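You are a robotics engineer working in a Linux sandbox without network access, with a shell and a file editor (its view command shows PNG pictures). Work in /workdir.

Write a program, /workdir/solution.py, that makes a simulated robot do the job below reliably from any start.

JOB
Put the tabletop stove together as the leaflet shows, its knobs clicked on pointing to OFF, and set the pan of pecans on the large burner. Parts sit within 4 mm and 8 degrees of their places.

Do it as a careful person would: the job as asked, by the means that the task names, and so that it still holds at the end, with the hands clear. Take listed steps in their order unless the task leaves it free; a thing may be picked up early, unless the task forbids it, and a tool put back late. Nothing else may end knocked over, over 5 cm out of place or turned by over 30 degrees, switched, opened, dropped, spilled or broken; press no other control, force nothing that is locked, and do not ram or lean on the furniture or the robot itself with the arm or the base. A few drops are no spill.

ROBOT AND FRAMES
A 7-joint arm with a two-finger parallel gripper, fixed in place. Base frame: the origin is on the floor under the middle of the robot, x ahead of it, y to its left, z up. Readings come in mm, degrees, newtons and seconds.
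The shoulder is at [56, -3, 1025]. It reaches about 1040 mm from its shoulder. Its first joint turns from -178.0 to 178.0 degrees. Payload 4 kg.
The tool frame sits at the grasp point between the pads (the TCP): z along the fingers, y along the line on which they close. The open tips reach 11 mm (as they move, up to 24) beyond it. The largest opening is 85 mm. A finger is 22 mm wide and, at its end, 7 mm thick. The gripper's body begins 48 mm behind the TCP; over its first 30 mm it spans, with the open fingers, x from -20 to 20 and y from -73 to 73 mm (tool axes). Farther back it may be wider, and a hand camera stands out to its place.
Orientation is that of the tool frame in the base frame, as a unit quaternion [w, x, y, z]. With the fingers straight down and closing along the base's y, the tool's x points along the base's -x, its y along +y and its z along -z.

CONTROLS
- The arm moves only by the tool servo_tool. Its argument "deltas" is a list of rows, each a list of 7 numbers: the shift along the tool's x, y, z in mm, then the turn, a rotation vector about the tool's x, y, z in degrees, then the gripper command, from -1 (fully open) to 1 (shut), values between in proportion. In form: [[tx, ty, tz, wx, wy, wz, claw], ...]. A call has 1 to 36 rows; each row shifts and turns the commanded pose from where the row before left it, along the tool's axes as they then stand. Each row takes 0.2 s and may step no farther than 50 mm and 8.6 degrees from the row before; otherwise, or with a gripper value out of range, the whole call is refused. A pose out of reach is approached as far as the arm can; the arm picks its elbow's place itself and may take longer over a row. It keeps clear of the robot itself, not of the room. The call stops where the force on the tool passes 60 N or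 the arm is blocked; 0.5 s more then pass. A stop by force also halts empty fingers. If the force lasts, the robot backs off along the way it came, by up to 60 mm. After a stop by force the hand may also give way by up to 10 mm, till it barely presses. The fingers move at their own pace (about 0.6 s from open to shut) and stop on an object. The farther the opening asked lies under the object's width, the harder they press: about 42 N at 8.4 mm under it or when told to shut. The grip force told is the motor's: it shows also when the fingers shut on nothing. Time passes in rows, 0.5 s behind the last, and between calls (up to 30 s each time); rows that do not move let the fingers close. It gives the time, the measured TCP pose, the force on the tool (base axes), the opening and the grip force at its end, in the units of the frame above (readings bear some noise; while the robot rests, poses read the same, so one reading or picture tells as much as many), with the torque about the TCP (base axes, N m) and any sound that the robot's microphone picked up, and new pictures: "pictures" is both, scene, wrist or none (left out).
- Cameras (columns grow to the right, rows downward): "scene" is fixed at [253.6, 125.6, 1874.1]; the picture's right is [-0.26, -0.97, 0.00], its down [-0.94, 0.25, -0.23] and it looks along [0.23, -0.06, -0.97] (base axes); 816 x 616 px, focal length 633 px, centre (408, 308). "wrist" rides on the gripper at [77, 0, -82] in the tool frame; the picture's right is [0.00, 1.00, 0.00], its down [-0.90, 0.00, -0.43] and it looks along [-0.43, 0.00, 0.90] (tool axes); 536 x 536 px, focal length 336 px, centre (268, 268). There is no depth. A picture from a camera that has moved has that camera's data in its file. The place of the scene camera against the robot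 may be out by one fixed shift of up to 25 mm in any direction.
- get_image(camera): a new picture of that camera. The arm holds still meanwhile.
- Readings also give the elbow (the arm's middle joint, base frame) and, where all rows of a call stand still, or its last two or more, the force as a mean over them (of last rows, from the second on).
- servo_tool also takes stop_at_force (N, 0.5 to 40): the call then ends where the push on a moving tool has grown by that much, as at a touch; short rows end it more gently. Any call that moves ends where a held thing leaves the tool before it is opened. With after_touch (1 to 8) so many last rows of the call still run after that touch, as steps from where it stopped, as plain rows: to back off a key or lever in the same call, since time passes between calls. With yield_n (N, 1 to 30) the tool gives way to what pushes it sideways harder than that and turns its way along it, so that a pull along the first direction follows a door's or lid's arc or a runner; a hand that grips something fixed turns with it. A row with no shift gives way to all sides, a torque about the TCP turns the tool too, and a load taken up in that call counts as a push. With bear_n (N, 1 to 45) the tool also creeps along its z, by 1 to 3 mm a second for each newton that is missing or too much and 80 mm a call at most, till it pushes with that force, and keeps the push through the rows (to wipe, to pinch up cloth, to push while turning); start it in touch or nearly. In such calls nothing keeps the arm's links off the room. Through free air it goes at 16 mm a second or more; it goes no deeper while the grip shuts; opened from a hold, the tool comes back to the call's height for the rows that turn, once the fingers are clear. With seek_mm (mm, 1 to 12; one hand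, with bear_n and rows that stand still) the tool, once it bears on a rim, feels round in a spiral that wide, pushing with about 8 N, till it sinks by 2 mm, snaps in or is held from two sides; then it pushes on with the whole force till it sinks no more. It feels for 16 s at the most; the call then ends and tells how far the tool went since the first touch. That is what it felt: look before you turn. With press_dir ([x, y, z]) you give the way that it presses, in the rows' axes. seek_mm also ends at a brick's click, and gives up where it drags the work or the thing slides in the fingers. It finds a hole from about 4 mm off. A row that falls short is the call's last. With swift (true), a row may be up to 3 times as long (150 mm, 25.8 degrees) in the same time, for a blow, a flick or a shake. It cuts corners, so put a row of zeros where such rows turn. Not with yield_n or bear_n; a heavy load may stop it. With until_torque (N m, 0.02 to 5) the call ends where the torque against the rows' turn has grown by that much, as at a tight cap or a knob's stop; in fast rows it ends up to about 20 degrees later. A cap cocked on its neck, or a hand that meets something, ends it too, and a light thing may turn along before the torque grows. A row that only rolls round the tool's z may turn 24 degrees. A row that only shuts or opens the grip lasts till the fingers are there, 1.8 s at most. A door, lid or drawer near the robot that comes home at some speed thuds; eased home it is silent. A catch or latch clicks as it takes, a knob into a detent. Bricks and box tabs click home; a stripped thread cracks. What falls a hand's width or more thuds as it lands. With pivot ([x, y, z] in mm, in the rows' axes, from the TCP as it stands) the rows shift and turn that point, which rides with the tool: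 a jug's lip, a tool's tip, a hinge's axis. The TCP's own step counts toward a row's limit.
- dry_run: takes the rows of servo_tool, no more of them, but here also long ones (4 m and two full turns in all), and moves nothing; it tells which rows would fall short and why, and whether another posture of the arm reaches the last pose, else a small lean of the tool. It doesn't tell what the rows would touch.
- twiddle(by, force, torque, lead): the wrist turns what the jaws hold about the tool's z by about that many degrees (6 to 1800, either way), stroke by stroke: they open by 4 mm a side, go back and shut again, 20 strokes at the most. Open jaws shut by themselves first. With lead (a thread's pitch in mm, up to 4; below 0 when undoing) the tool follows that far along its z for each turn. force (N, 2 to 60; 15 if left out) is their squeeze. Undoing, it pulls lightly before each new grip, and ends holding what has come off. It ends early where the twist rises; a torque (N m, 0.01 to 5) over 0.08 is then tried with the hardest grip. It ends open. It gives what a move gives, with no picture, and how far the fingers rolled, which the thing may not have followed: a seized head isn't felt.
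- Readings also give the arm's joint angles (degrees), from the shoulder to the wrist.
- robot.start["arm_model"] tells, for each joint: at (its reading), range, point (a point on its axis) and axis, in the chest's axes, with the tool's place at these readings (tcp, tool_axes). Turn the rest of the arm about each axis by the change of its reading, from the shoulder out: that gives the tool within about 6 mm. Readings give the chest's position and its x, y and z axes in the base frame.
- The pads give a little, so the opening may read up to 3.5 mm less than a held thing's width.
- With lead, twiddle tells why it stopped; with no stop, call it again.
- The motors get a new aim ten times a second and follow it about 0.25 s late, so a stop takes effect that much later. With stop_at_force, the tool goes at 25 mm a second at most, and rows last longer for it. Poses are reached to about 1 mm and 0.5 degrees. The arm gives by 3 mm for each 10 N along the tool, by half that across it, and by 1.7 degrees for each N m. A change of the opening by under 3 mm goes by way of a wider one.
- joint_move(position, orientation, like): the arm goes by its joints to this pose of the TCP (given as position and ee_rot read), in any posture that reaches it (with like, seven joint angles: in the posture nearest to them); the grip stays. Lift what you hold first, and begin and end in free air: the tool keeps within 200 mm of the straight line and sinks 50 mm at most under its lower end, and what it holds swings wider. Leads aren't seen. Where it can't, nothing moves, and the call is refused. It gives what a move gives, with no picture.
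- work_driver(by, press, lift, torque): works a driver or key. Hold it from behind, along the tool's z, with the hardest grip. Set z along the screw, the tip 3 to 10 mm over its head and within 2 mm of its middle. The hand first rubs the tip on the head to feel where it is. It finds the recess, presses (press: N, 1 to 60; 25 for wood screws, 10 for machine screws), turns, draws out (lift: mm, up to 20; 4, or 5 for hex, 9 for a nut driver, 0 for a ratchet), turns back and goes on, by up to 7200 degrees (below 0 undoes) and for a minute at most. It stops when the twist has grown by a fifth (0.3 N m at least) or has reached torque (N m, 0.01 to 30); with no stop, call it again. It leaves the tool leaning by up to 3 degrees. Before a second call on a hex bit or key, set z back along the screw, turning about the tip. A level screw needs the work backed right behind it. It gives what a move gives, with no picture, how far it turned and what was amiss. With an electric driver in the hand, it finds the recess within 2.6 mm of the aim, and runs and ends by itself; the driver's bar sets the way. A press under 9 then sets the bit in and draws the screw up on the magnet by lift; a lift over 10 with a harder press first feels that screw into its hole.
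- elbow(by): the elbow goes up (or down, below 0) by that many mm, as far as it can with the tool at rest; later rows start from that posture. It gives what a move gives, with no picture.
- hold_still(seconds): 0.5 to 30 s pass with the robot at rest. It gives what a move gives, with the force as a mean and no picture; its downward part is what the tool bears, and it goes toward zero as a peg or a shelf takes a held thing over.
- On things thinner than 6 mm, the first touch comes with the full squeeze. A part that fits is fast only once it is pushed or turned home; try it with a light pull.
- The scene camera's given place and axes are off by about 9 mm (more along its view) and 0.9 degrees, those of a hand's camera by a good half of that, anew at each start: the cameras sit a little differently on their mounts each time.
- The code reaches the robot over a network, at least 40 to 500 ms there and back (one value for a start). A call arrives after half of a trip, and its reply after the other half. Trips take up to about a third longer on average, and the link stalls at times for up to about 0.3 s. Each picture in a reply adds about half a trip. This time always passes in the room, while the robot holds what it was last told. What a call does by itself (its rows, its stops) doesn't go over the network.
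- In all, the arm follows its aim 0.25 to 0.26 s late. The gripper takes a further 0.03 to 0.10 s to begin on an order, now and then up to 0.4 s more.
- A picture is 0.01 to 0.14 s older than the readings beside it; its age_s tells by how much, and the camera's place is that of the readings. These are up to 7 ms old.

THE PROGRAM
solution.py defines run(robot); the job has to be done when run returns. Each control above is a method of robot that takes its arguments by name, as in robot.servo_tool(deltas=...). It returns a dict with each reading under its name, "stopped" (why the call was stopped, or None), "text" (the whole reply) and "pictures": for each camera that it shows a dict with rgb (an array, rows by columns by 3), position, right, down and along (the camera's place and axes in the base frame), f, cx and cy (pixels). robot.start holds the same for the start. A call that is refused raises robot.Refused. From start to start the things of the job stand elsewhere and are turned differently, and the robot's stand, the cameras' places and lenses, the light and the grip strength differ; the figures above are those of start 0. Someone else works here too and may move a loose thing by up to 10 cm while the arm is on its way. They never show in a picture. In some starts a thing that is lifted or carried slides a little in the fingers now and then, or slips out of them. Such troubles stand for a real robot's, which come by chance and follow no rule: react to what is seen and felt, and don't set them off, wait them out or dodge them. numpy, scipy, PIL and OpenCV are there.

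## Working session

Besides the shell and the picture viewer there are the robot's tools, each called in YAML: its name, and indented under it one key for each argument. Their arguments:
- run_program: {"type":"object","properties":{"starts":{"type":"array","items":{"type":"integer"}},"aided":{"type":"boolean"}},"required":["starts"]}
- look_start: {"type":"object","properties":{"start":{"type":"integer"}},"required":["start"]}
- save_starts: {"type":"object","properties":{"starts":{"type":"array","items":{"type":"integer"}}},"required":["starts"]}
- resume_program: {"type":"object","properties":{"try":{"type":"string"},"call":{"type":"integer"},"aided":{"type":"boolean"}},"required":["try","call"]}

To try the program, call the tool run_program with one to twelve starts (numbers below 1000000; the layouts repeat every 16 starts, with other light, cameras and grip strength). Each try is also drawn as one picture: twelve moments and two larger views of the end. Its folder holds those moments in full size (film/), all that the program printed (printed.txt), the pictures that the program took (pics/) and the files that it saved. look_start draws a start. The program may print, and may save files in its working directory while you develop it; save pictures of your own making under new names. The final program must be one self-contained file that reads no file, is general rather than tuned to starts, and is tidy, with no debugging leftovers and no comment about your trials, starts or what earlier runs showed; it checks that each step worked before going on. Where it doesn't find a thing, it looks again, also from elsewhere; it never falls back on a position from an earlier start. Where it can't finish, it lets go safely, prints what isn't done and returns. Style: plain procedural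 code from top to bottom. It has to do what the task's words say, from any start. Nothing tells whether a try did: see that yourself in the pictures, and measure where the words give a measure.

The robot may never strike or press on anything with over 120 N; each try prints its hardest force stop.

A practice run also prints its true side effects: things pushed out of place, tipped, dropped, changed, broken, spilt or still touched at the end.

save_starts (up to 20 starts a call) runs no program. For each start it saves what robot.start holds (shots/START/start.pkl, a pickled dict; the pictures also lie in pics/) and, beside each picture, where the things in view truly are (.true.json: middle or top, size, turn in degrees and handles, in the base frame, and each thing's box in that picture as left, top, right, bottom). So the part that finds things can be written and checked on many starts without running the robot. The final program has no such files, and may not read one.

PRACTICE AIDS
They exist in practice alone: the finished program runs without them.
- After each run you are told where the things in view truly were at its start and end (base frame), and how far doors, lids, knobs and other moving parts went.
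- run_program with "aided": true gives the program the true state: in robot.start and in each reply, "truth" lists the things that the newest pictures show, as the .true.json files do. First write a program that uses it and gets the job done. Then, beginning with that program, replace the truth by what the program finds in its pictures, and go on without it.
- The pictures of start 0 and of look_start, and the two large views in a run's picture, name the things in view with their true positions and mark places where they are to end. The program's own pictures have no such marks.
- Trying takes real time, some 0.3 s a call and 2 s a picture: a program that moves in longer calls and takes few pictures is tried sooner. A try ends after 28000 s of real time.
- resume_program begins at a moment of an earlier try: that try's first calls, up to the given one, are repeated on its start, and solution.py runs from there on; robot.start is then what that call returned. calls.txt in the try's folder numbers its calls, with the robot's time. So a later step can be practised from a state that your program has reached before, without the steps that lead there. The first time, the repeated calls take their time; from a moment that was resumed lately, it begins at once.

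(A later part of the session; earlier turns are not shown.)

```bash
cd /workdir && cat build.sh && wc -l src/*.py && cat src/a_shapes.py src/b_see.py
```

```text
#!/bin/bash
# usage: build.sh [final]
cd /workdir
cat src/[a-y]_*.py > w/prog.py
if [ "$1" = final ]; then cp w/prog.py solution.py; else cat w/prog.py src/z_dev.py > solution.py; fi
python3 -m py_compile solution.py && wc -l w/prog.py
  290 src/a_shapes.py
  181 src/b_see.py
  170 src/c_find.py
  258 src/d_move.py
  310 src/e_job.py
   64 src/z_dev.py
 1273 total
"""Puts the tabletop stove together and sets the pan of pecans on the large burner.

All seeing is done with the hand camera. It is first calibrated on the stove; the parts are
then found by colour and outline and located by fitting their edges. Lengths are in mm and
angles in degrees. A pose is a 4x4 matrix in the base frame unless it says otherwise.
"""
from types import SimpleNamespace

import cv2
import numpy as np
from scipy.optimize import least_squares
from scipy.spatial import cKDTree
from scipy.spatial.transform import Rotation


class Stuck(Exception):
    """The job cannot be carried on."""


class Mishap(Exception):
    """A step went wrong and is to be begun again."""


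# ---------------------------------------------------------------- poses

def pose(at=(0, 0, 0), yaw=0.0):
    c, s = np.cos(np.radians(yaw)), np.sin(np.radians(yaw))
    return np.array([[c, -s, 0, at[0]], [s, c, 0, at[1]], [0, 0, 1, at[2]], [0, 0, 0, 1.0]])


def twist(shift=(0, 0, 0), turn=(0, 0, 0)):
    result = pose(shift)
    result[:3, :3] = cv2.Rodrigues(np.radians(np.array(turn, float)))[0]
    return result


def raised(place, height):
    return pose((0, 0, height)) @ place


def apply(place, points):
    return np.asarray(points, float) @ place[:3, :3].T + place[:3, 3]


def inverse(place):
    return np.linalg.inv(place)


def heading(place):
    return np.degrees(np.arctan2(place[1, 0], place[0, 0]))


def lean(place):
    return np.degrees(np.arccos(np.clip(place[2, 2], -1, 1)))


def apart(one, other):
    return np.linalg.norm(one[:2, 3] - other[:2, 3])


def wrap(angle, period=360.0):
    return (angle + period / 2) % period - period / 2


def ray(angle):
    angle = np.radians(angle)
    return np.stack([np.cos(angle), np.sin(angle), 0 * angle], -1)


def unit(vectors):
    return vectors / (np.linalg.norm(vectors, axis=-1, keepdims=True) + 1e-12)


UP = np.array([0.0, 0.0, 1.0])
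DOWNWARD = np.diag([1.0, -1.0, -1.0, 1.0])


def hand_pose(at, yaw, pitch=0.0, roll=0.0):
    """Fingers down, the camera on the side of yaw; pitch tips the fingers toward that side."""
    return pose(at, yaw) @ DOWNWARD @ twist(turn=(roll, 0, 0)) @ twist(turn=(0, pitch, 0))


# ---------------------------------------------------------------- shapes
# A solid is an upright box with rounded corners: (x, y, half x, half y, radius, foot, top).
# An edge is a row of: point, direction, the normals of its two faces, whether it also shows
# as a crease, and whether the thing is darker (1) than what lies beyond it.

def drum(radius, foot, top, x=0.0, y=0.0):
    return (x, y, 0, 0, radius, foot, top)


def block(x0, x1, y0, y1, foot, top):
    return ((x0 + x1) / 2, (y0 + y1) / 2, abs(x1 - x0) / 2, abs(y1 - y0) / 2, 0, foot, top)


def edge_rows(points, along, face, other_face, crease, dark):
    columns = [np.broadcast_to(v, points.shape) for v in (points, along, face, other_face)]
    return np.hstack(columns + [np.tile([crease, dark], (len(points), 1))]).astype(float)


def turned_edges(profile, creases=(), dark=0, count=72, at=(0, 0, 0)):
    """Edges of a round body; its (radius, height) profile runs up the outside, then inward."""
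    out = ray(np.arange(count) * 360.0 / count)
    steps = unit(np.diff(np.array(profile, float), axis=0))
    faces = [out * dz - UP * dr for dr, dz in steps]
    return np.vstack([edge_rows(at + out * r + UP * z, np.cross(UP, out), faces[i], faces[i + 1],
                                i + 1 in creases, dark)
                      for i, (r, z) in enumerate(profile[1:-1])])


def bar_edges(start, end, corners, count, dark=1):
    """Long edges of a bar whose section has these (sideways, upward) corners, anticlockwise."""
    start, end, corners = np.array(start, float), np.array(end, float), np.array(corners, float)
    along = unit(end - start)
    side = unit(np.cross(UP, along))
    up = np.cross(along, side)
    steps = unit(np.roll(corners, -1, axis=0) - corners)
    faces = [side * dv - up * du for du, dv in steps]
    return np.vstack([edge_rows(np.linspace(start, end, count) + side * u + up * v, along,
                                faces[i - 1], faces[i], False, dark)
                      for i, (u, v) in enumerate(corners)])


def moved_edges(edges, place):
    result = edges.copy()
    result[:, :12] = (edges[:, :12].reshape(-1, 3) @ place[:3, :3].T).reshape(-1, 12)
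    result[:, :3] += place[:3, 3]
    return result


def shape(name, solids, edges, **more):
    return SimpleNamespace(name=name, solids=np.array(solids, float), edges=edges, **more)


# A part's frame lies under its middle, x toward its notch, pointer or handle. Further fields:
# colour, radius, level: how it looks from above, and at what height;
# width, tips: where the fingers take it; period: the turn after which it is the same (0: any);
# seat: its foot above the stove's top; entry: how far above that it may first touch.

def base_shape(size, r):
    flange = turned_edges([(0, 8), (r + 12, 8), (r + 12, 11), (0, 11)], [2])[72:]
    collar = turned_edges([(r, 11), (r, 26), (r - 7.5, 26), (r - 9, 24.5)], [1, 2])
    return shape(size + " burner base", [drum(11, 0, 8), drum(r + 12, 8, 11), drum(r, 11, 26)],
                 np.vstack([flange, collar]), family="base", colour="grey", radius=r + 12,
                 level=11, width=2 * r, tips=13, period=360, seat=0, entry=20)


def ring_shape(size, r):
    edges = turned_edges([(0, 5.5), (r - 0.2, 5.5), (r, 17.8), (r - 7.5, 18), (r - 9, 16.5)], [2, 3])
    return shape(size + " flame ring", [drum(r - 10, 0, 6), drum(r, 6, 18)], edges,
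                 family="ring", colour="gold", radius=r, level=15, width=2 * r, tips=7,
                 period=0, seat=20, entry=6)


def cap_shape(size, r):
    edges = turned_edges([(0, 6.4), (r, 6.4), (r, 13.4), (0, 15)], [2], dark=1)
    return shape(size + " burner cap", [drum(r - 11, 0, 6), drum(r, 6, 14)], edges,
                 family="cap", colour="grey", radius=r, level=11, width=2 * r, tips=5,
                 period=0, seat=32, entry=6)


def knob_shape():
    profile = [(0, 0), (18.9, 0), (18.8, 17), (17.1, 22.8), (15.9, 24), (0, 24)]
    return shape("knob", [drum(19, 0, 17), drum(15.5, 17, 24)],
                 turned_edges(profile, [4], dark=1), family="knob", colour="grey", radius=19,
                 level=13, width=38, tips=5, period=360, seat=3, entry=15)


def grate_shape():
    bar = [(-4.7, -5), (4.7, -5), (4.7, 5), (-4.7, 5)]
    prong = [(-3.8, -3.7), (3.8, -3.7), (3.8, 3.7), (-3.8, 3.7)]
    side = np.vstack([bar_edges((74.1, -64, 36), (74.1, -10, 36), bar, 12),
                      bar_edges((74.1, 10, 36), (74.1, 64, 36), bar, 12),
                      bar_edges((33, 0, 53.2), (66, 0, 53.2), prong, 10)])
    solids = []
    for s in (1, -1):
        solids += [block(69 * s, 79 * s, -79, 79, 31, 41), block(-79, 79, 69 * s, 79 * s, 31, 41),
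                   block(30 * s, 79 * s, -4, 4, 49, 58), block(-4, 4, 30 * s, 79 * s, 49, 58),
                   drum(4, 0, 31, 74 * s, 74), drum(4, 0, 31, 74 * s, -74)]
    edges = np.vstack([moved_edges(side, pose(yaw=a)) for a in (0, 90, 180, 270)])
    return shape("grate", solids, edges, family="grate", colour="grey", radius=105, level=37,
                 width=49, tips=47.5, period=90, seat=0, entry=5)


def pan_shape():
    bowl = turned_edges([(0, 0), (64.4, 0), (70.2, 60), (69.4, 61.2), (64.9, 57.9), (59, 4)],
                        [3, 4], 0, 120)
    handle = bar_edges((95, 0, 60), (180, 0, 72.5), 8.6 * ray(np.arange(0, 360, 15))[:, :2], 16, 0)
    solids = [drum(64.5, 0, 30), drum(68, 30, 60), block(70, 130, -9, 9, 48, 73),
              block(130, 187, -9, 9, 56, 82)]
    return shape("pan", solids, np.vstack([bowl, handle]), family="pan", colour="dim", radius=70,
                 level=60, width=5, tips=37, period=360, seat=58, entry=0)


# The stove's frame lies in the middle of its top, x away from the knobs, y toward LARGE.
STOVE_HEIGHT = 66.0
BURNER_X, STEM_X = 40.0, -97.0
SIDE_Y = {"large": 100.0, "small": -100.0}
PIN_OFFSET = {"large": 36.0, "small": 29.0}
HANDLE_HEADING = 60.0


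def stove_shape():
    rim = [edge_rows(np.linspace(-1, 1, 40)[:, None] * length * ray(a + 90) + reach * ray(a),
                     ray(a + 90), ray(a), UP, True, 0)
           for a, reach, length in ((0, 139, 190), (90, 199, 130), (180, 139, 190), (270, 199, 130))]
    marks, solids = [], [block(-140, 140, -200, 200, -STOVE_HEIGHT, 0)]
    for size, y in SIDE_Y.items():
        for dx, dy in ((74, 74), (74, -74), (-74, 74), (-74, -74)):
            marks.append(turned_edges([(0, 0), (10.3, 0), (10.3, 4.8), (6.2, 4.8), (6.2, 0)],
                                      dark=1, count=32, at=(BURNER_X + dx, y + dy, 0)))
            solids.append(drum(10.3, 0, 4.8, BURNER_X + dx, y + dy))
        marks.append(turned_edges([(0, 0), (9.9, 0), (9.9, 2.9), (0, 2.9)], dark=1, count=32,
                                  at=(STEM_X, y, 0)))
        solids += [drum(20, 0, 8, BURNER_X, y), drum(2.5, 0, 28, BURNER_X - PIN_OFFSET[size], y),
                   drum(3, 0, 18, STEM_X, y)]
    return shape("stove", solids, np.vstack(marks), family="stove", rim=np.vstack(rim),
                 colour="grey", radius=250, level=0)


def leaflet_shape():
    """The frame lies in the middle of its front foot; the sheet leans back along x."""
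    solids = [block(20 * i, 200, -212, 212, 0, min(38 * (i + 1), 267)) for i in range(7)]
    return shape("leaflet", solids, None, family="leaflet", colour="pale", radius=225, level=10)


STOVE, LEAFLET, GRATE, KNOB, PAN = (stove_shape(), leaflet_shape(), grate_shape(), knob_shape(),
                                    pan_shape())
STEPS = [(base_shape("large", 29), "large"), (base_shape("small", 22), "small"),
         (ring_shape("large", 29), "large"), (ring_shape("small", 22), "small"),
         (cap_shape("large", 30), "large"), (cap_shape("small", 23), "small"),
         (GRATE, "large"), (GRATE, "small"), (KNOB, "large"), (KNOB, "small"), (PAN, "large")]


def tip_reach(opening):
    """How far the fingertips stand beyond the TCP."""
    return np.interp(opening, [0, 17, 30, 42, 55, 68, 85], [24, 24.2, 23.5, 22.2, 19.9, 16.4, 11])


def finger_solids(opening):
    tip, solids = tip_reach(opening), [block(-22, 22, -66, 66, -80, -48)]
    for s in (1, -1):
        y = s * opening / 2
        solids += [block(-11, 11, y, y + 7.5 * s, tip - 12, tip),
                   block(-11, 11, y, y + 13 * s, tip - 38, tip - 12),
                   block(-14, 14, y + 2 * s, y + 24 * s, tip - 45, tip - 33),
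                   block(-20, 20, y + 2 * s, y + 33 * s, tip - 80, tip - 42)]
    return np.array(solids)


WRIST_SOLIDS = np.array([drum(40, -140, -75), drum(47, -330, -140),
                         block(60, 104, -17, 17, -120, -68), block(-62, -37, -20, 20, -140, -86),
                         block(38, 82, -48, 48, -168, -128)])


def side_gap(points, solids):
    """Distance of each point from each solid as seen from above; below zero inside."""
    over = np.abs(points[..., :2] - solids[:, :2]) - solids[:, 2:4]
    outside = np.linalg.norm(np.maximum(over, 0), axis=-1)
    return outside + np.minimum(over.max(-1), 0) - solids[:, 4]


def skin(solids, spacing):
    """Points on the sides of solids."""
    points = []
    for x, y, hx, hy, radius, foot, top in solids:
        if radius:
            loop = radius * ray(np.linspace(0, 360, int(6.3 * radius / spacing) + 5))
        else:
            corners = np.array([(hx, hy, 0), (-hx, hy, 0), (-hx, -hy, 0), (hx, -hy, 0)])
            loop = np.vstack([np.linspace(a, b, int(np.linalg.norm(a - b) / spacing) + 2)[1:]
                              for a, b in zip(corners, np.roll(corners, -1, axis=0))])
        points += [loop + (x, y, z) for z in np.linspace(foot, top, int((top - foot) / 30) + 2)]
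    return np.vstack(points)


def hidden(points, eye, solids, place, margin):
    """Which of the points the solids, grown by the margin, hide from the eye."""
    back = inverse(place)
    points, eye = apply(back, points), apply(back, eye)
    sight = eye - points
    rise = np.where(np.abs(sight[:, 2:]) < 1e-6, 1e-6, sight[:, 2:])
    ends = [(level - points[:, 2:]) / rise for level in (solids[:, 5] - margin, solids[:, 6] + margin)]
    first, last = np.maximum(np.minimum(*ends), 0), np.minimum(np.maximum(*ends), 1)
    covered = np.zeros(first.shape, bool)
    for share in np.linspace(0, 1, 6):
        step = first + share * (last - first)
        covered |= side_gap(points[:, None] + step[..., None] * sight[:, None], solids) < margin
    return (covered & (last > first)).any(1)


# ---------------------------------------------------------------- pictures

def ramp(value, low, high):
    return np.clip((value - low) / (high - low), 0, 1).astype(np.float32)


def camera_pose(picture):
    place = pose(picture["position"])
    axes = np.array([picture["right"], picture["down"], picture["along"]], float).T
    place[:3, :3] = Rotation.from_matrix(axes).as_matrix()
    return place


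def make_view(job, picture):
    """A picture with its camera, its colour classes and the part that the fingers leave free."""
    given = camera_pose(picture)
    rgb = cv2.GaussianBlur(np.asarray(picture["rgb"], np.float32), (0, 0), 0.7)
    view = SimpleNamespace(given=given, camera=given @ job.mount, f=picture["f"], rgb=rgb,
                           centre=np.array([picture["cx"], picture["cy"]]) - 0.5)
    red, green, blue = np.log(rgb + 8).transpose(2, 0, 1)
    warmth, yellow, light = red - blue, 2 * green - red - blue, rgb.mean(2)
    wood = (warmth > 0.33) & (yellow < 0.15) & (rgb[..., 0] > 60)
    if wood.mean() > 0.25 or job.wood_warmth is None:
        job.wood_warmth = np.median(warmth[wood]) if wood.any() else 0.5
    wood_light = np.median(light[wood]) if wood.mean() > 0.02 else np.median(light)
    view.colours = {"grey": ramp(warmth / job.wood_warmth, 0.85, 0.5) * ramp(yellow, 0.35, 0.2),
                    "gold": ramp(yellow, 0.15, 0.45) * ramp(warmth, 0.1, 0.3),
                    "dim": ramp(light / wood_light, 0.9, 0.6),
                    "pecan": ramp(red - green - 0.7 * job.wood_warmth, 0.05, 0.2)}
    view.colours["pale"] = view.colours["grey"] * ramp(light / wood_light, 0.6, 0.9)

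    height, width = light.shape
    grid = np.stack(np.meshgrid(np.arange(1.5, width, 4), np.arange(1.5, height, 4)), -1)
    far = np.dstack([(grid - view.centre) / view.f, np.ones(grid.shape[:2])]) * 160
    covered = hidden(apply(view.camera, far.reshape(-1, 3)), view.camera[:3, 3],
                     finger_solids(job.opening), job.hand, 1.5 if job.calibrated else 8)
    view.free = cv2.resize((~covered).reshape(grid.shape[:2]).astype(np.float32), (width, height))
    view.free[[0, 1, 2, -3, -2, -1]] = view.free[:, [0, 1, 2, -3, -2, -1]] = 0
    return view


def project(view, points):
    local = (points - view.camera[:3, 3]) @ view.camera[:3, :3]
    return local[..., :2] / np.maximum(local[..., 2:], 1.0) * view.f + view.centre


def sample(image, pixels):
    flat = np.clip(pixels, -9, 9999).astype(np.float32).reshape(-1, 2)
    values = cv2.remap(image, np.resize(flat, (len(flat) // 256 + 1, 256, 2)), None, cv2.INTER_LINEAR)
    values = values.reshape((-1,) + image.shape[2:])[:len(flat)]
    return values.reshape(pixels.shape[:-1] + image.shape[2:])


def in_sight(view, points, things, own=None):
    """Which points are in the picture and hidden neither by the fingers nor by things."""
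    seen = sample(view.free, project(view, points)) > 0.9
    for thing in things:
        if thing.pose is not None and seen.any():
            index = np.flatnonzero(seen)
            margin = 1.5 if thing is not own and thing.shape is not STOVE else \
                -5 if thing.shape is PAN else -0.7
            seen[index] = ~hidden(points[index], view.camera[:3, 3], thing.shape.solids,
                                  thing.pose, margin)
    return seen


def visible_edges(view, thing, things, edges=None):
    """The thing's edge points that should show: in its own frame, with direction, outward
    normal and, on an outline, whether the thing is the darker side. A crease that runs close
    by an outline is left out."""
    edges = thing.shape.edges if edges is None else edges
    sight = apply(inverse(thing.pose), view.camera[:3, 3]) - edges[:, :3]
    front = [(edges[:, i:i + 3] * sight).sum(1) > 0 for i in (6, 9)]
    outline = front[0] != front[1]
    keep = outline | (front[0] & (edges[:, 12] > 0))
    if keep.any():
        others = [other for other in things if other is not thing]
        keep[keep] = in_sight(view, apply(thing.pose, edges[keep, :3]), others + [thing], thing)
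    pixels = project(view, apply(thing.pose, edges[:, :3]))
    if (keep & outline).any():
        keep &= outline | (cKDTree(pixels[keep & outline]).query(pixels)[0] > 3)
    edges, outline = edges[keep], outline[keep]
    return edges[:, :3], edges[:, 3:6], edges[:, 6:9] + edges[:, 9:12], edges[:, 13] * outline


def edge_normals(view, place, points, along, outward):
    pixels = project(view, apply(place, points))
    across = unit(project(view, apply(place, points + 0.01 * along)) - pixels)[:, ::-1] * (1, -1)
    out = project(view, apply(place, points + 0.01 * outward)) - pixels
    return pixels, across * np.sign((out * across).sum(1, keepdims=True))


def find_edges(view, pixels, across, dark, reach):
    """How far across each edge point the picture's edge lies, and whether there is one."""
    steps = np.arange(-reach - 1, reach + 1.01, 0.5)
    line = pixels[:, None] + across[:, None] * steps[:, None]
    aside = across[:, None, ::-1] * (1, -1)
    profile = sum(sample(view.rgb, line + k * aside) for k in (-1, 0, 1)) / 3
    change = profile[:, 2:] - profile[:, :-2]
    strength = np.sqrt((change ** 2).mean(2)) * (dark[:, None] * change[..., 0] >= 0)
    steps = steps[1:-1]
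    best = np.argmax((strength * np.exp(-0.35 * (steps / reach) ** 2))[:, 1:-1], 1) + 1
    before, peak, after = (strength[np.arange(len(best)), best + k] for k in (-1, 0, 1))
    fine = np.clip(0.5 * (before - after) / np.minimum(before - 2 * peak + after, -1e-6), -1, 1)
    return steps[best] + 0.5 * fine, (peak >= before) & (peak >= after) & (peak > 2.0)


def fit_edges(view, thing, things, slack, reaches, edges=None):
    """Moves the thing until its edges lie on those of the picture; gives the share that do.

    slack: the likely error along and about the thing's axes. reaches: how many pixels far
    edges are looked for in each round."""
    stiffness, total, share = np.diag(1 / np.square(slack, dtype=float)), np.zeros(6), 0.0
    pivot = UP * thing.shape.level
    for reach in reaches:
        points, along, outward, dark = visible_edges(view, thing, things, edges)
        if len(points) < 20:
            return 0.0
        pixels, across = edge_normals(view, thing.pose, points, along, outward)
        offsets, found = find_edges(view, pixels, across, dark, reach)
        relative = inverse(view.camera) @ thing.pose
        local = apply(relative, points)
        scale = view.f / local[:, 2]
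        slant = (across * local[:, :2]).sum(1) / local[:, 2]
        push = np.column_stack([across, -slant]) * scale[:, None] @ relative[:3, :3]
        slopes, step = np.hstack([push, np.radians(np.cross(points - pivot, push))]), np.zeros(6)
        for width in np.geomspace(reach / 2, max(0.35, reach / 8), 6):
            weight = found / (1 + ((offsets - slopes @ step) / width) ** 2)
            step = np.linalg.solve(slopes.T @ (slopes * weight[:, None]) + stiffness,
                                   slopes.T @ (weight * offsets) - stiffness @ total)
        total += step
        thing.pose = thing.pose @ twist(pivot + step[:3], step[3:]) @ pose(-pivot)
        share = np.mean(found & (np.abs(offsets - slopes @ step) < np.maximum(0.7, 0.45 * scale)))
    return share


def best_pose(view, thing, things, places):
    """Of these poses, the one at which the thing's edges meet the most contrast."""
    points, along, outward, dark = visible_edges(view, thing, things)
    if len(points) < 12:
        return thing.pose
    across = edge_normals(view, thing.pose, points, along, outward)[1]
    places = np.array(places)
    pixels = project(view, points @ places[:, :3, :3].transpose(0, 2, 1) + places[:, None, :3, 3])
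    aside = across[:, ::-1] * (1, -1)
    over, beside = (sample(view.rgb, pixels + 1.2 * v) - sample(view.rgb, pixels - 1.2 * v)
                    for v in (across, aside))
    strength = np.abs(over).mean(2) * (dark * over[..., 0] >= 0) - np.abs(beside).mean(2)
    return places[np.tanh(np.maximum(strength, 0) / 20).mean(1).argmax()]


def turn_to_mark(view, thing, things):
    """Turns a base, knob or pan about its axis to its notch, pointer or handle, if that shows."""
    family, radius = thing.shape.family, thing.shape.radius
    if family == "base":
        image, mark, flank = -view.rgb[..., 2], (-3, -1.5, 0, 1.5, 3), (-7, -5.2, 5.2, 7)
        line = np.linspace((radius - 8, 0, 11), (radius - 2, 0, 11), 6)
    elif family == "knob":
        image, mark, flank = view.rgb[..., 2].copy(), (-1, 0, 1), (-4, -2.8, 2.8, 4)
        line = np.linspace((4, 0, 24), (14, 0, 24), 8)
    else:
        image, mark, flank = 100 * view.colours["pale"], (-5, 0, 5), (-16, -13, 13, 16)
        line = np.linspace((95, 0, 60), (180, 0, 72.5), 12)
    strip = line[:, None] + np.outer(mark + flank, (0, 1, 0))
    points = np.array([apply(thing.pose @ pose(yaw=angle), strip) for angle in range(360)])
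    covers = [other for other in things if other is not thing] + [thing] * (family == "base")
    seen = in_sight(view, points[:, :, len(mark) // 2].reshape(-1, 3), covers, thing).reshape(360, -1)
    enough = seen.sum(1) >= len(line) / 3
    weight = seen * enough[:, None] / np.maximum(seen.sum(1, keepdims=True), 1)
    values = (sample(image, project(view, points)) * weight[..., None]).sum(1)
    middle = values[:, :len(mark)].mean(1)
    sides = values[:, len(mark):].reshape(360, 2, 2).mean(2)
    best = np.argmax(middle - sides.max(1))
    near = best + np.arange(-12, 13)
    contrast = (middle - sides.mean(1))[near % 360]
    if middle[best] - sides[best].max() < 12 or not enough[near[4:-4] % 360].all():
        return False
    angle = np.average(near, weights=np.maximum(contrast - 0.5 * contrast[12], 0))
    thing.pose = thing.pose @ pose(yaw=angle)
    return True
```

```bash
cd /workdir && cat src/c_find.py src/d_move.py
```

```text
# ---------------------------------------------------------------- finding things

FIXED = 1e-3
FOUND_SHARE, KEPT_SHARE = 0.6, 0.45


def new_thing(form, place=None, side=None):
    """sure: the thing was at its pose when last looked for; done: it is in its place."""
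    return SimpleNamespace(shape=form, pose=place, side=side, sure=False, done=False, score=0.0)


def others(job, thing=None):
    """All things that have been seen, but for this one."""
    return [other for other in [job.stove, job.leaflet] + job.parts
            if other is not thing and other.pose is not None]


def covers(job, thing=None):
    """The things that may hide this one."""
    return [other for other in others(job, thing) if other.sure]


def plan_view(view, form, level, things, cell):
    """The shape's colour laid out on a level plane: points, values and where these are known."""
    eye = view.camera[:3, 3]
    corners = np.array([(u, v, 1) for u in (-1, 1) for v in (-1, 1)]) * (*view.centre / view.f, 1)
    rays = corners @ view.camera[:3, :3].T
    ground = eye[:2] + np.clip(rays[:, :2] * (eye[2] - level) / np.maximum(-rays[:, 2:], 0.05), -450, 450)
    x, y = np.meshgrid(*(np.arange(v.min(), v.max(), cell) for v in ground.T), indexing="ij")
    points = np.dstack([x, y, np.full(x.shape, level)])
    pixels, coarse = project(view, points), points[1::4, 1::4]
    clear = in_sight(view, coarse.reshape(-1, 3), things).reshape(coarse.shape[:2])
    known = (sample(view.free, pixels) * cv2.resize(clear.astype(np.float32), x.shape[::-1]) > 0.9)
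    return points, sample(view.colours[form.colour], pixels) * known, known.astype(np.float32)


def patterns(form, yaw, cell):
    """Where, seen from above, a thing has its colour and where the table must show."""
    count = int((form.radius + 16) / cell)
    grid = np.mgrid[-count:count + 1, -count:count + 1, :1][..., 0].transpose(1, 2, 0) * cell
    x, y, _ = apply(pose(yaw=-yaw), grid).transpose(2, 0, 1)
    if form is STOVE:
        gap = np.maximum(abs(x) - 140, abs(y) - 200)
        return (gap < 0) & (gap > -25), (gap > 0) & (gap < 14)
    if form is LEAFLET:
        gap = np.maximum(-x, abs(y) - 212)
        return (gap < 0) & (x < 30), (gap > 0) & (gap < 20) & (x < 20)
    if form is GRATE:
        gap = np.abs(np.maximum(abs(x), abs(y)) - 74)
        return gap < 4, (gap > 11) & (gap < 17)
    gap = np.hypot(x, y) - form.radius
    return (gap < -1) & (gap > -14), (gap > 3) & (gap < 10)


def pattern_mean(values, known, pattern):
    kernel = pattern.astype(np.float32) / np.float32(pattern.sum())
    cover, total = (cv2.filter2D(image, -1, kernel, borderType=cv2.BORDER_CONSTANT)
                    for image in (known, values))
    return np.where(cover > 0.45, total / np.maximum(cover, 0.45), np.nan)


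def candidates(view, form, foot, yaws, things, count):
    """The places at this height where the picture's colours fit the shape best."""
    cell = max(2.0, form.radius / 50)
    points, values, known = plan_view(view, form, foot + form.level, things, cell)
    means = np.array([[pattern_mean(values, known, pattern) for pattern in patterns(form, yaw, cell)]
                      for yaw in yaws])
    scores = np.nan_to_num(means[:, 0] - means[:, 1])
    best, found = scores.max(0), []
    while len(found) < count and best.max() > 0.3:
        i, j = np.unravel_index(np.argmax(best), best.shape)
        found.append(new_thing(form, pose((*points[i, j, :2], foot), yaws[scores[:, i, j].argmax()])))
        found[-1].score = best[i, j]
        best[np.linalg.norm(points - points[i, j], axis=2) < 40] = 0
    return found


def spot_stove(job, view, level):
    """Takes the stove's pose from the picture if that shows it with its top near this level."""
    held, things = [part for part in job.parts if part is job.held], []
    slack = (20, 20, FIXED if job.calibrated else 30, FIXED, FIXED, 5)
    for seen in candidates(view, STOVE, level, np.arange(0, 180, 6.0), held, 2):
        for turn in (0, 180):
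            stove = new_thing(STOVE, seen.pose @ pose(yaw=turn))
            fit_edges(view, stove, held, slack, (16, 8), edges=STOVE.rim)
            stove.score = fit_edges(view, stove, held, slack, (4, 3, 2))
            things.append(stove)
    best = max(things, key=lambda stove: stove.score, default=None)
    if best is None or best.score < 0.35:
        return False
    job.stove.pose, job.stove.sure = best.pose, True
    return True


def stove_near(view, place, things, slack):
    """The stove as the picture shows it, within some 25 mm of this pose."""
    seen, steps = new_thing(STOVE, place), np.arange(-26, 27, 2)
    seen.pose = best_pose(view, seen, things, [place @ pose((x, y, 0)) for x in steps for y in steps])
    fit_edges(view, seen, things, slack, (8, 5), np.vstack([STOVE.rim, STOVE.edges]))
    seen.score = fit_edges(view, seen, things, slack, (4, 3, 2, 1.5))
    return seen


def spot_leaflet(job, view):
    """Keeps the best sighting of the leaflet, which stands about parallel to the stove."""
    yaws = wrap(heading(job.stove.pose), 180) + np.arange(-15, 16, 3.0)
    for seen in candidates(view, LEAFLET, job.table, yaws, [job.stove], 1):
        if seen.score > max(job.leaflet.score, 0.5) and apart(seen.pose, job.stove.pose) > 300:
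            job.leaflet = seen


def shows(view, part, things):
    """Whether most of the part should be in the picture."""
    form = part.shape
    rim = min(form.radius, 74) * ray(np.arange(0, 360, 15)) + form.level * UP
    return in_sight(view, apply(part.pose, rim), things).mean() > 0.6


def measure(view, part, things):
    """Fits a part that stands level within a few mm of its pose; gives how well it fits."""
    steps = np.arange(-4, 4.1)
    part.pose = best_pose(view, part, things, [pose((x, y, 0)) @ part.pose for x in steps for y in steps])
    slack = [5, 5, FIXED, FIXED, FIXED, 5 if part.shape is GRATE else FIXED]
    share = fit_edges(view, part, things, slack, (3, 2, 1.5))
    if part.shape is PAN and turn_to_mark(view, part, things):
        share = fit_edges(view, part, things, slack[:5] + [5], (2, 1.5))
    return share


def overlaps(part, thing):
    """Whether the two could not both be where they are said to be."""
    if thing.shape.family in ("stove", "leaflet"):
        middle = apply(inverse(thing.pose), part.pose[:3, 3])
        return side_gap(middle, thing.shape.solids).min() < 10
    small, large = sorted((part.shape.radius, thing.shape.radius))
    if large == GRATE.radius and small < PAN.radius:
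        return False
    return apart(part.pose, thing.pose) < 0.6 * (small + large)


def scan(job, view):
    """Brings the places of the loose parts up to date with a picture."""
    loose = [part for part in job.parts if not part.done and part is not job.held]
    checked = [part for part in loose if part.sure and shows(view, part, covers(job, part))]
    for part in checked:
        seen = new_thing(part.shape, part.pose)
        part.sure = measure(view, seen, covers(job, part)) > KEPT_SHARE
        if part.sure:
            part.pose = seen.pose

    sightings, large = [], [t for t in covers(job) if t is job.stove or t is job.held]
    for form in {part.shape.name: part.shape for part in loose}.values():
        yaws = np.arange(0, 90, 6.0) if form is GRATE else [0]
        for seen in candidates(view, form, job.table, yaws, large, 8):
            if not any(overlaps(seen, thing) for thing in covers(job)):
                seen.score = measure(view, seen, covers(job))
                sightings.append(seen)
    for seen in sorted(sightings, key=lambda seen: -seen.score):
        if seen.score < FOUND_SHARE or any(overlaps(seen, thing) for thing in covers(job)):
            continue
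        ways = [(part, 500 if part.pose is None else apart(part.pose, seen.pose))
                for part in loose if part.shape is seen.shape]
        ways = [(part, way) for part, way in ways
                if not part.sure or (way < 130 and not any(part is other for other in checked))]
        if ways:
            part = min(ways, key=lambda pair: pair[1])[0]
            part.pose, part.sure = seen.pose, True
            checked.append(part)


# ---------------------------------------------------------------- moving the arm

WRIST_LENGTH = 309.0
WRIST_RANGE = np.array([280.0, 705.0])


def take_readings(job, reply):
    w, x, y, z = reply["ee_rot"]
    job.hand = pose(reply["position"])
    job.hand[:3, :3] = Rotation.from_quat([x, y, z, w]).as_matrix()
    job.opening = reply["opening"]
    job.heard += str(reply.get("heard") or "")
    if job.held is not None:
        job.held.pose = job.hand @ inverse(job.grip)


def azimuth(job, point):
    return np.degrees(np.arctan2(point[1] - job.shoulder[1], point[0] - job.shoulder[0]))


def hand_angles(job, hand):
    """The hand's turn from the direction of the arm, its pitch and its roll."""
    yaw, roll, pitch = Rotation.from_matrix((hand @ DOWNWARD)[:3, :3]).as_euler("ZXY", degrees=True)
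    return np.array([wrap(yaw - azimuth(job, hand[:3, 3])), -pitch, roll])


def wrist_offset(job, hand):
    return hand[:3, 3] - WRIST_LENGTH * hand[:3, 2] - job.shoulder


def between(job, start, end, shares):
    """Hand poses on a straight line; the hand turns the way that its last joint allows."""
    first, last = (np.concatenate([hand[:3, 3], hand_angles(job, hand)]) for hand in (start, end))
    values = first + np.outer(shares, last - first)
    return [hand_pose(v[:3], azimuth(job, v) + v[3], v[4], v[5]) for v in values]


def steps_of(path):
    steps = inverse(np.array(path[:-1])) @ np.array(path[1:])
    return np.hstack([steps[:, :3, 3], Rotation.from_matrix(steps[:, :3, :3]).as_rotvec(degrees=True)])


def follow(job, path, **options):
    """Leads the hand through these poses, one to a row; tells whether it was stopped."""
    rows = [[*step, 1 - 2 * job.asked_opening / 85] for step in steps_of([job.aim] + path)]
    reply = job.robot.servo_tool(deltas=np.round(rows, 4).tolist(), **options)
    take_readings(job, reply)
    miss = steps_of([path[-1], job.hand])[0]
    if reply["stopped"] or np.abs(miss).max() > 8:
        job.aim = job.hand
    else:
        job.aim = path[-1] @ twist(0.3 * miss[:3], 0.3 * miss[3:])
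    if job.held is not None and job.asked_opening == 0 and not gripping(job, job.held):
        part, job.held = job.held, None
        part.sure = False
        raise Mishap(f"the {part.shape.name} has slipped out of the fingers")
    return reply["stopped"]


def gripping(job, part):
    width = part.shape.width
    return max(width - 6, width / 2) < job.opening < width + 5


def move(job, target, stride=40.0):
    """Moves through free air, starting and ending gently."""
    for count in range(2, 35, 2):
        path = between(job, job.aim, target, (1 - np.cos(np.linspace(0, np.pi, count + 1))) / 2)
        sizes = np.linalg.norm(steps_of(path).reshape(-1, 2, 3), axis=2).max(0)
        if sizes[0] <= min(stride, 1.2 * count + 4) and sizes[1] <= 8.4:
            stopped = follow(job, path[1:] + [target])
            if stopped:
                raise Mishap(f"the arm was {stopped}")
            return
    move(job, between(job, job.aim, target, [0.5])[0], stride)
    move(job, target, stride)


def feel(job, target, force, stride):
    """Moves slowly toward a pose; tells whether something was touched on the way."""
    way = steps_of([job.aim, target])[0]
    count = int(np.clip(max(np.linalg.norm(way[:3]) / stride, np.linalg.norm(way[3:]) / 3), 1, 35)) + 1
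    return follow(job, between(job, job.aim, target, np.arange(1, count + 1) / count),
                  stop_at_force=force)


def set_opening(job, opening):
    job.asked_opening = opening
    follow(job, [job.aim] * 3)


def hand_points(opening):
    """Points on the hand in its own frame, set a little low to be safe."""
    points = np.vstack([skin(finger_solids(opening), 6), skin(WRIST_SOLIDS, 15)])
    points[:, 2] += 3 + 0.1 * (tip_reach(opening) - points[:, 2])
    return points


def gaps_to(points, thing, margin):
    """For the points that are not well above the thing: their distances beside its solids,
    and their depths below the tops of these."""
    solids = thing.shape.solids
    local = apply(inverse(thing.pose), points)
    low = local[local[:, 2] < solids[:, 6].max() + margin][:, None]
    return side_gap(low, solids), solids[:, 6] - low[..., 2]


def room(points, things):
    """How far the points stay beside everything that is as high as they are, and the
    nearest such thing."""
    least, nearest = 100.0, None
    for thing in things:
        gaps, depths = gaps_to(points, thing, 0)
        if gaps[depths > 0].min(initial=least) < least:
            least, nearest = gaps[depths > 0].min(), thing
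    return least, nearest


def rise_needed(points, things, margin):
    """How far the points must rise to clear the things by the margin."""
    return max([0.0] + [(depths[gaps < margin] + margin).max(initial=0)
                        for gaps, depths in (gaps_to(points, thing, margin) for thing in things)])


def travel(job, target):
    """Takes the hand to a pose, rising over whatever lies between."""
    body = hand_points(max(job.opening, job.asked_opening))
    if job.held is not None:
        body = np.vstack([body, apply(inverse(job.grip), skin(job.held.shape.solids, 10))])
    path = between(job, job.aim, target, np.linspace(0, 1, 40))
    rises = [rise_needed(apply(hand, body), others(job, job.held), 20) for hand in path]
    height = max([hand[2, 3] + rise for hand, rise in zip(path, rises) if rise > 0], default=0)
    if job.held is not None:
        height = max(height, target[2, 3])
    stops = [raised(hand, max(height - hand[2, 3], 0)) for hand in (job.aim, target)] + [target]
    for stop in stops:
        if np.abs(steps_of([job.aim, stop])).max() > 2:
            move(job, stop, 45 if job.held is None else 30)


def viewpoint(job, eye, yaw, pitch):
    """The hand pose that brings the camera as near to the eye point as the arm reaches."""
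    hand = hand_pose((0, 0, 0), yaw, pitch)
    hand[:3, 3] = eye - (hand @ job.lens)[:3, 3]
    wrist = wrist_offset(job, hand)
    limits = np.sqrt(np.maximum(WRIST_RANGE ** 2 - wrist[2] ** 2, 200 ** 2))
    span = np.hypot(*wrist[:2])
    hand[:2, 3] += wrist[:2] * (np.clip(span, *limits) / span - 1)
    return hand


def take_view(job):
    return make_view(job, job.robot.get_image(camera="wrist")["pictures"]["wrist"])


def look(job, eye, yaw=None, pitch=18.0):
    if job.held is None:
        job.asked_opening = 85
    travel(job, viewpoint(job, eye, azimuth(job, eye) if yaw is None else yaw, pitch))
    return take_view(job)


# ---------------------------------------------------------------- choosing a grasp
# A grip is the pose of the hand in the frame of the part.

def wide_opening(form):
    return form.width + (26 if form is PAN else 16)


def grips_for(form):
    """Round parts are taken across, a grate by the ends of a prong, the pan by its wall."""
    if form is GRATE:
        holds = [(54.5 * ray(a), a + 90 * s, 0) for a in range(0, 360, 90) for s in (1, -1)]
    elif form is PAN:
        holds = [(65.5 * ray(a), a + 90 * s, 5.5 * s) for a in range(45, 316, 15) for s in (1, -1)]
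    else:
        holds = [(np.zeros(3), a, 0) for a in range(0, 360, 10)]
    return [hand_pose(point + UP * (form.tips + 11 * abs(np.sin(np.radians(pitch)))), yaw, pitch, roll)
            @ pose((0, 0, -tip_reach(form.width)))
            for point, yaw, roll in holds for pitch in (0, 10, -10, 20, -20, 30)]


def strain(job, hand):
    """How awkward a hand pose is for the arm; above 100 it may not be reached."""
    turn, pitch, _ = np.abs(hand_angles(job, hand))
    near, far = (np.linalg.norm(wrist_offset(job, raised(hand, rise))) for rise in (0, 100))
    beyond = max(WRIST_RANGE[0] - near, far - WRIST_RANGE[1], turn - 150)
    return 0.03 * turn + 0.3 * pitch + 0.2 * max(beyond + 25, 0) + 10 * max(beyond, 0)


def hand_room(job, part, place, grip):
    """The room round the hand while it grasps or releases the part at this place."""
    things = [thing for thing in others(job, part)
              if not (thing.done and thing.shape.period == 0 and apart(thing.pose, place) < 10)]
    if part.shape.family in ("ring", "cap"):
        things = [thing for thing in things if not (thing.done and apart(thing.pose, place) < 10)]
    return room(apply(place @ grip, job.hand_points[part.shape.name]), things)


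def crowding(gap):
    return max(20 - gap, 0) + 8 * max(5 - gap, 0)


def best_goal(job, part, grip, goals, limit):
    """Of the (pose, cost) goals, the cheapest with this grip if it stays under the limit."""
    best = None
    for goal, cost in goals:
        cost += strain(job, goal @ grip)
        if cost < limit:
            cost += crowding(hand_room(job, part, goal, grip)[0])
        if cost < limit:
            best, limit = goal, cost
    return best, limit


def plan_grasp(job, part, goals):
    """The grip and the goal that leave the most room for the least strain."""
    plan, least = None, np.inf
    options = [(strain(job, part.pose @ grip), grip) for grip in grips_for(part.shape)]
    for cost, grip in sorted(options, key=lambda option: option[0]):
        if cost < least:
            cost += crowding(hand_room(job, part, part.pose, grip)[0])
        if cost < least:
            goal, more = best_goal(job, part, grip, goals, least - cost)
            if goal is not None:
                plan, least = (grip, goal), cost + more
    return plan


def seat_of(job, part):
    x = STEM_X if part.shape is KNOB else BURNER_X
    return job.stove.pose @ pose((x, SIDE_Y[part.side], part.shape.seat), 180 * (part.shape.family == "base"))


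def goals_for(job, part):
    """The poses in which the part is in its place, each with a cost."""
    seat, period = seat_of(job, part), part.shape.period
    if part.shape is PAN:
        return [(seat @ pose(yaw=HANDLE_HEADING + off), 0.6 * abs(off)) for off in range(-90, 91, 15)]
    return [(seat @ pose(yaw=yaw), 0) for yaw in range(0, 360, period or 15)]


def free_spots(job, part):
    """Poses on the table, among the other things, where the part has room, each with a cost."""
    outline, spots = skin(part.shape.solids, 15), []
    things = others(job, part)
    table = cv2.convexHull(job.table_points[:, :2].astype(np.float32))
    for x, y in np.mgrid[-400:401:40, -400:401:40].reshape(2, -1).T:
        for yaw in (0, 90, 180, 270):
            spot = pose((part.pose[0, 3] + x, part.pose[1, 3] + y, job.table), heading(part.pose) + yaw)
            points = apply(spot, outline)
            if all(cv2.pointPolygonTest(table, tuple(point[:2]), False) > 0 for point in points[::5]):
                gap = room(points * (1, 1, 0) + UP * job.table, things)[0]
                if gap > 10:
                    spots.append((spot, 0.03 * np.hypot(x, y) + max(45 - gap, 0)))
    return sorted(spots, key=lambda spot: spot[1])[:40]
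```

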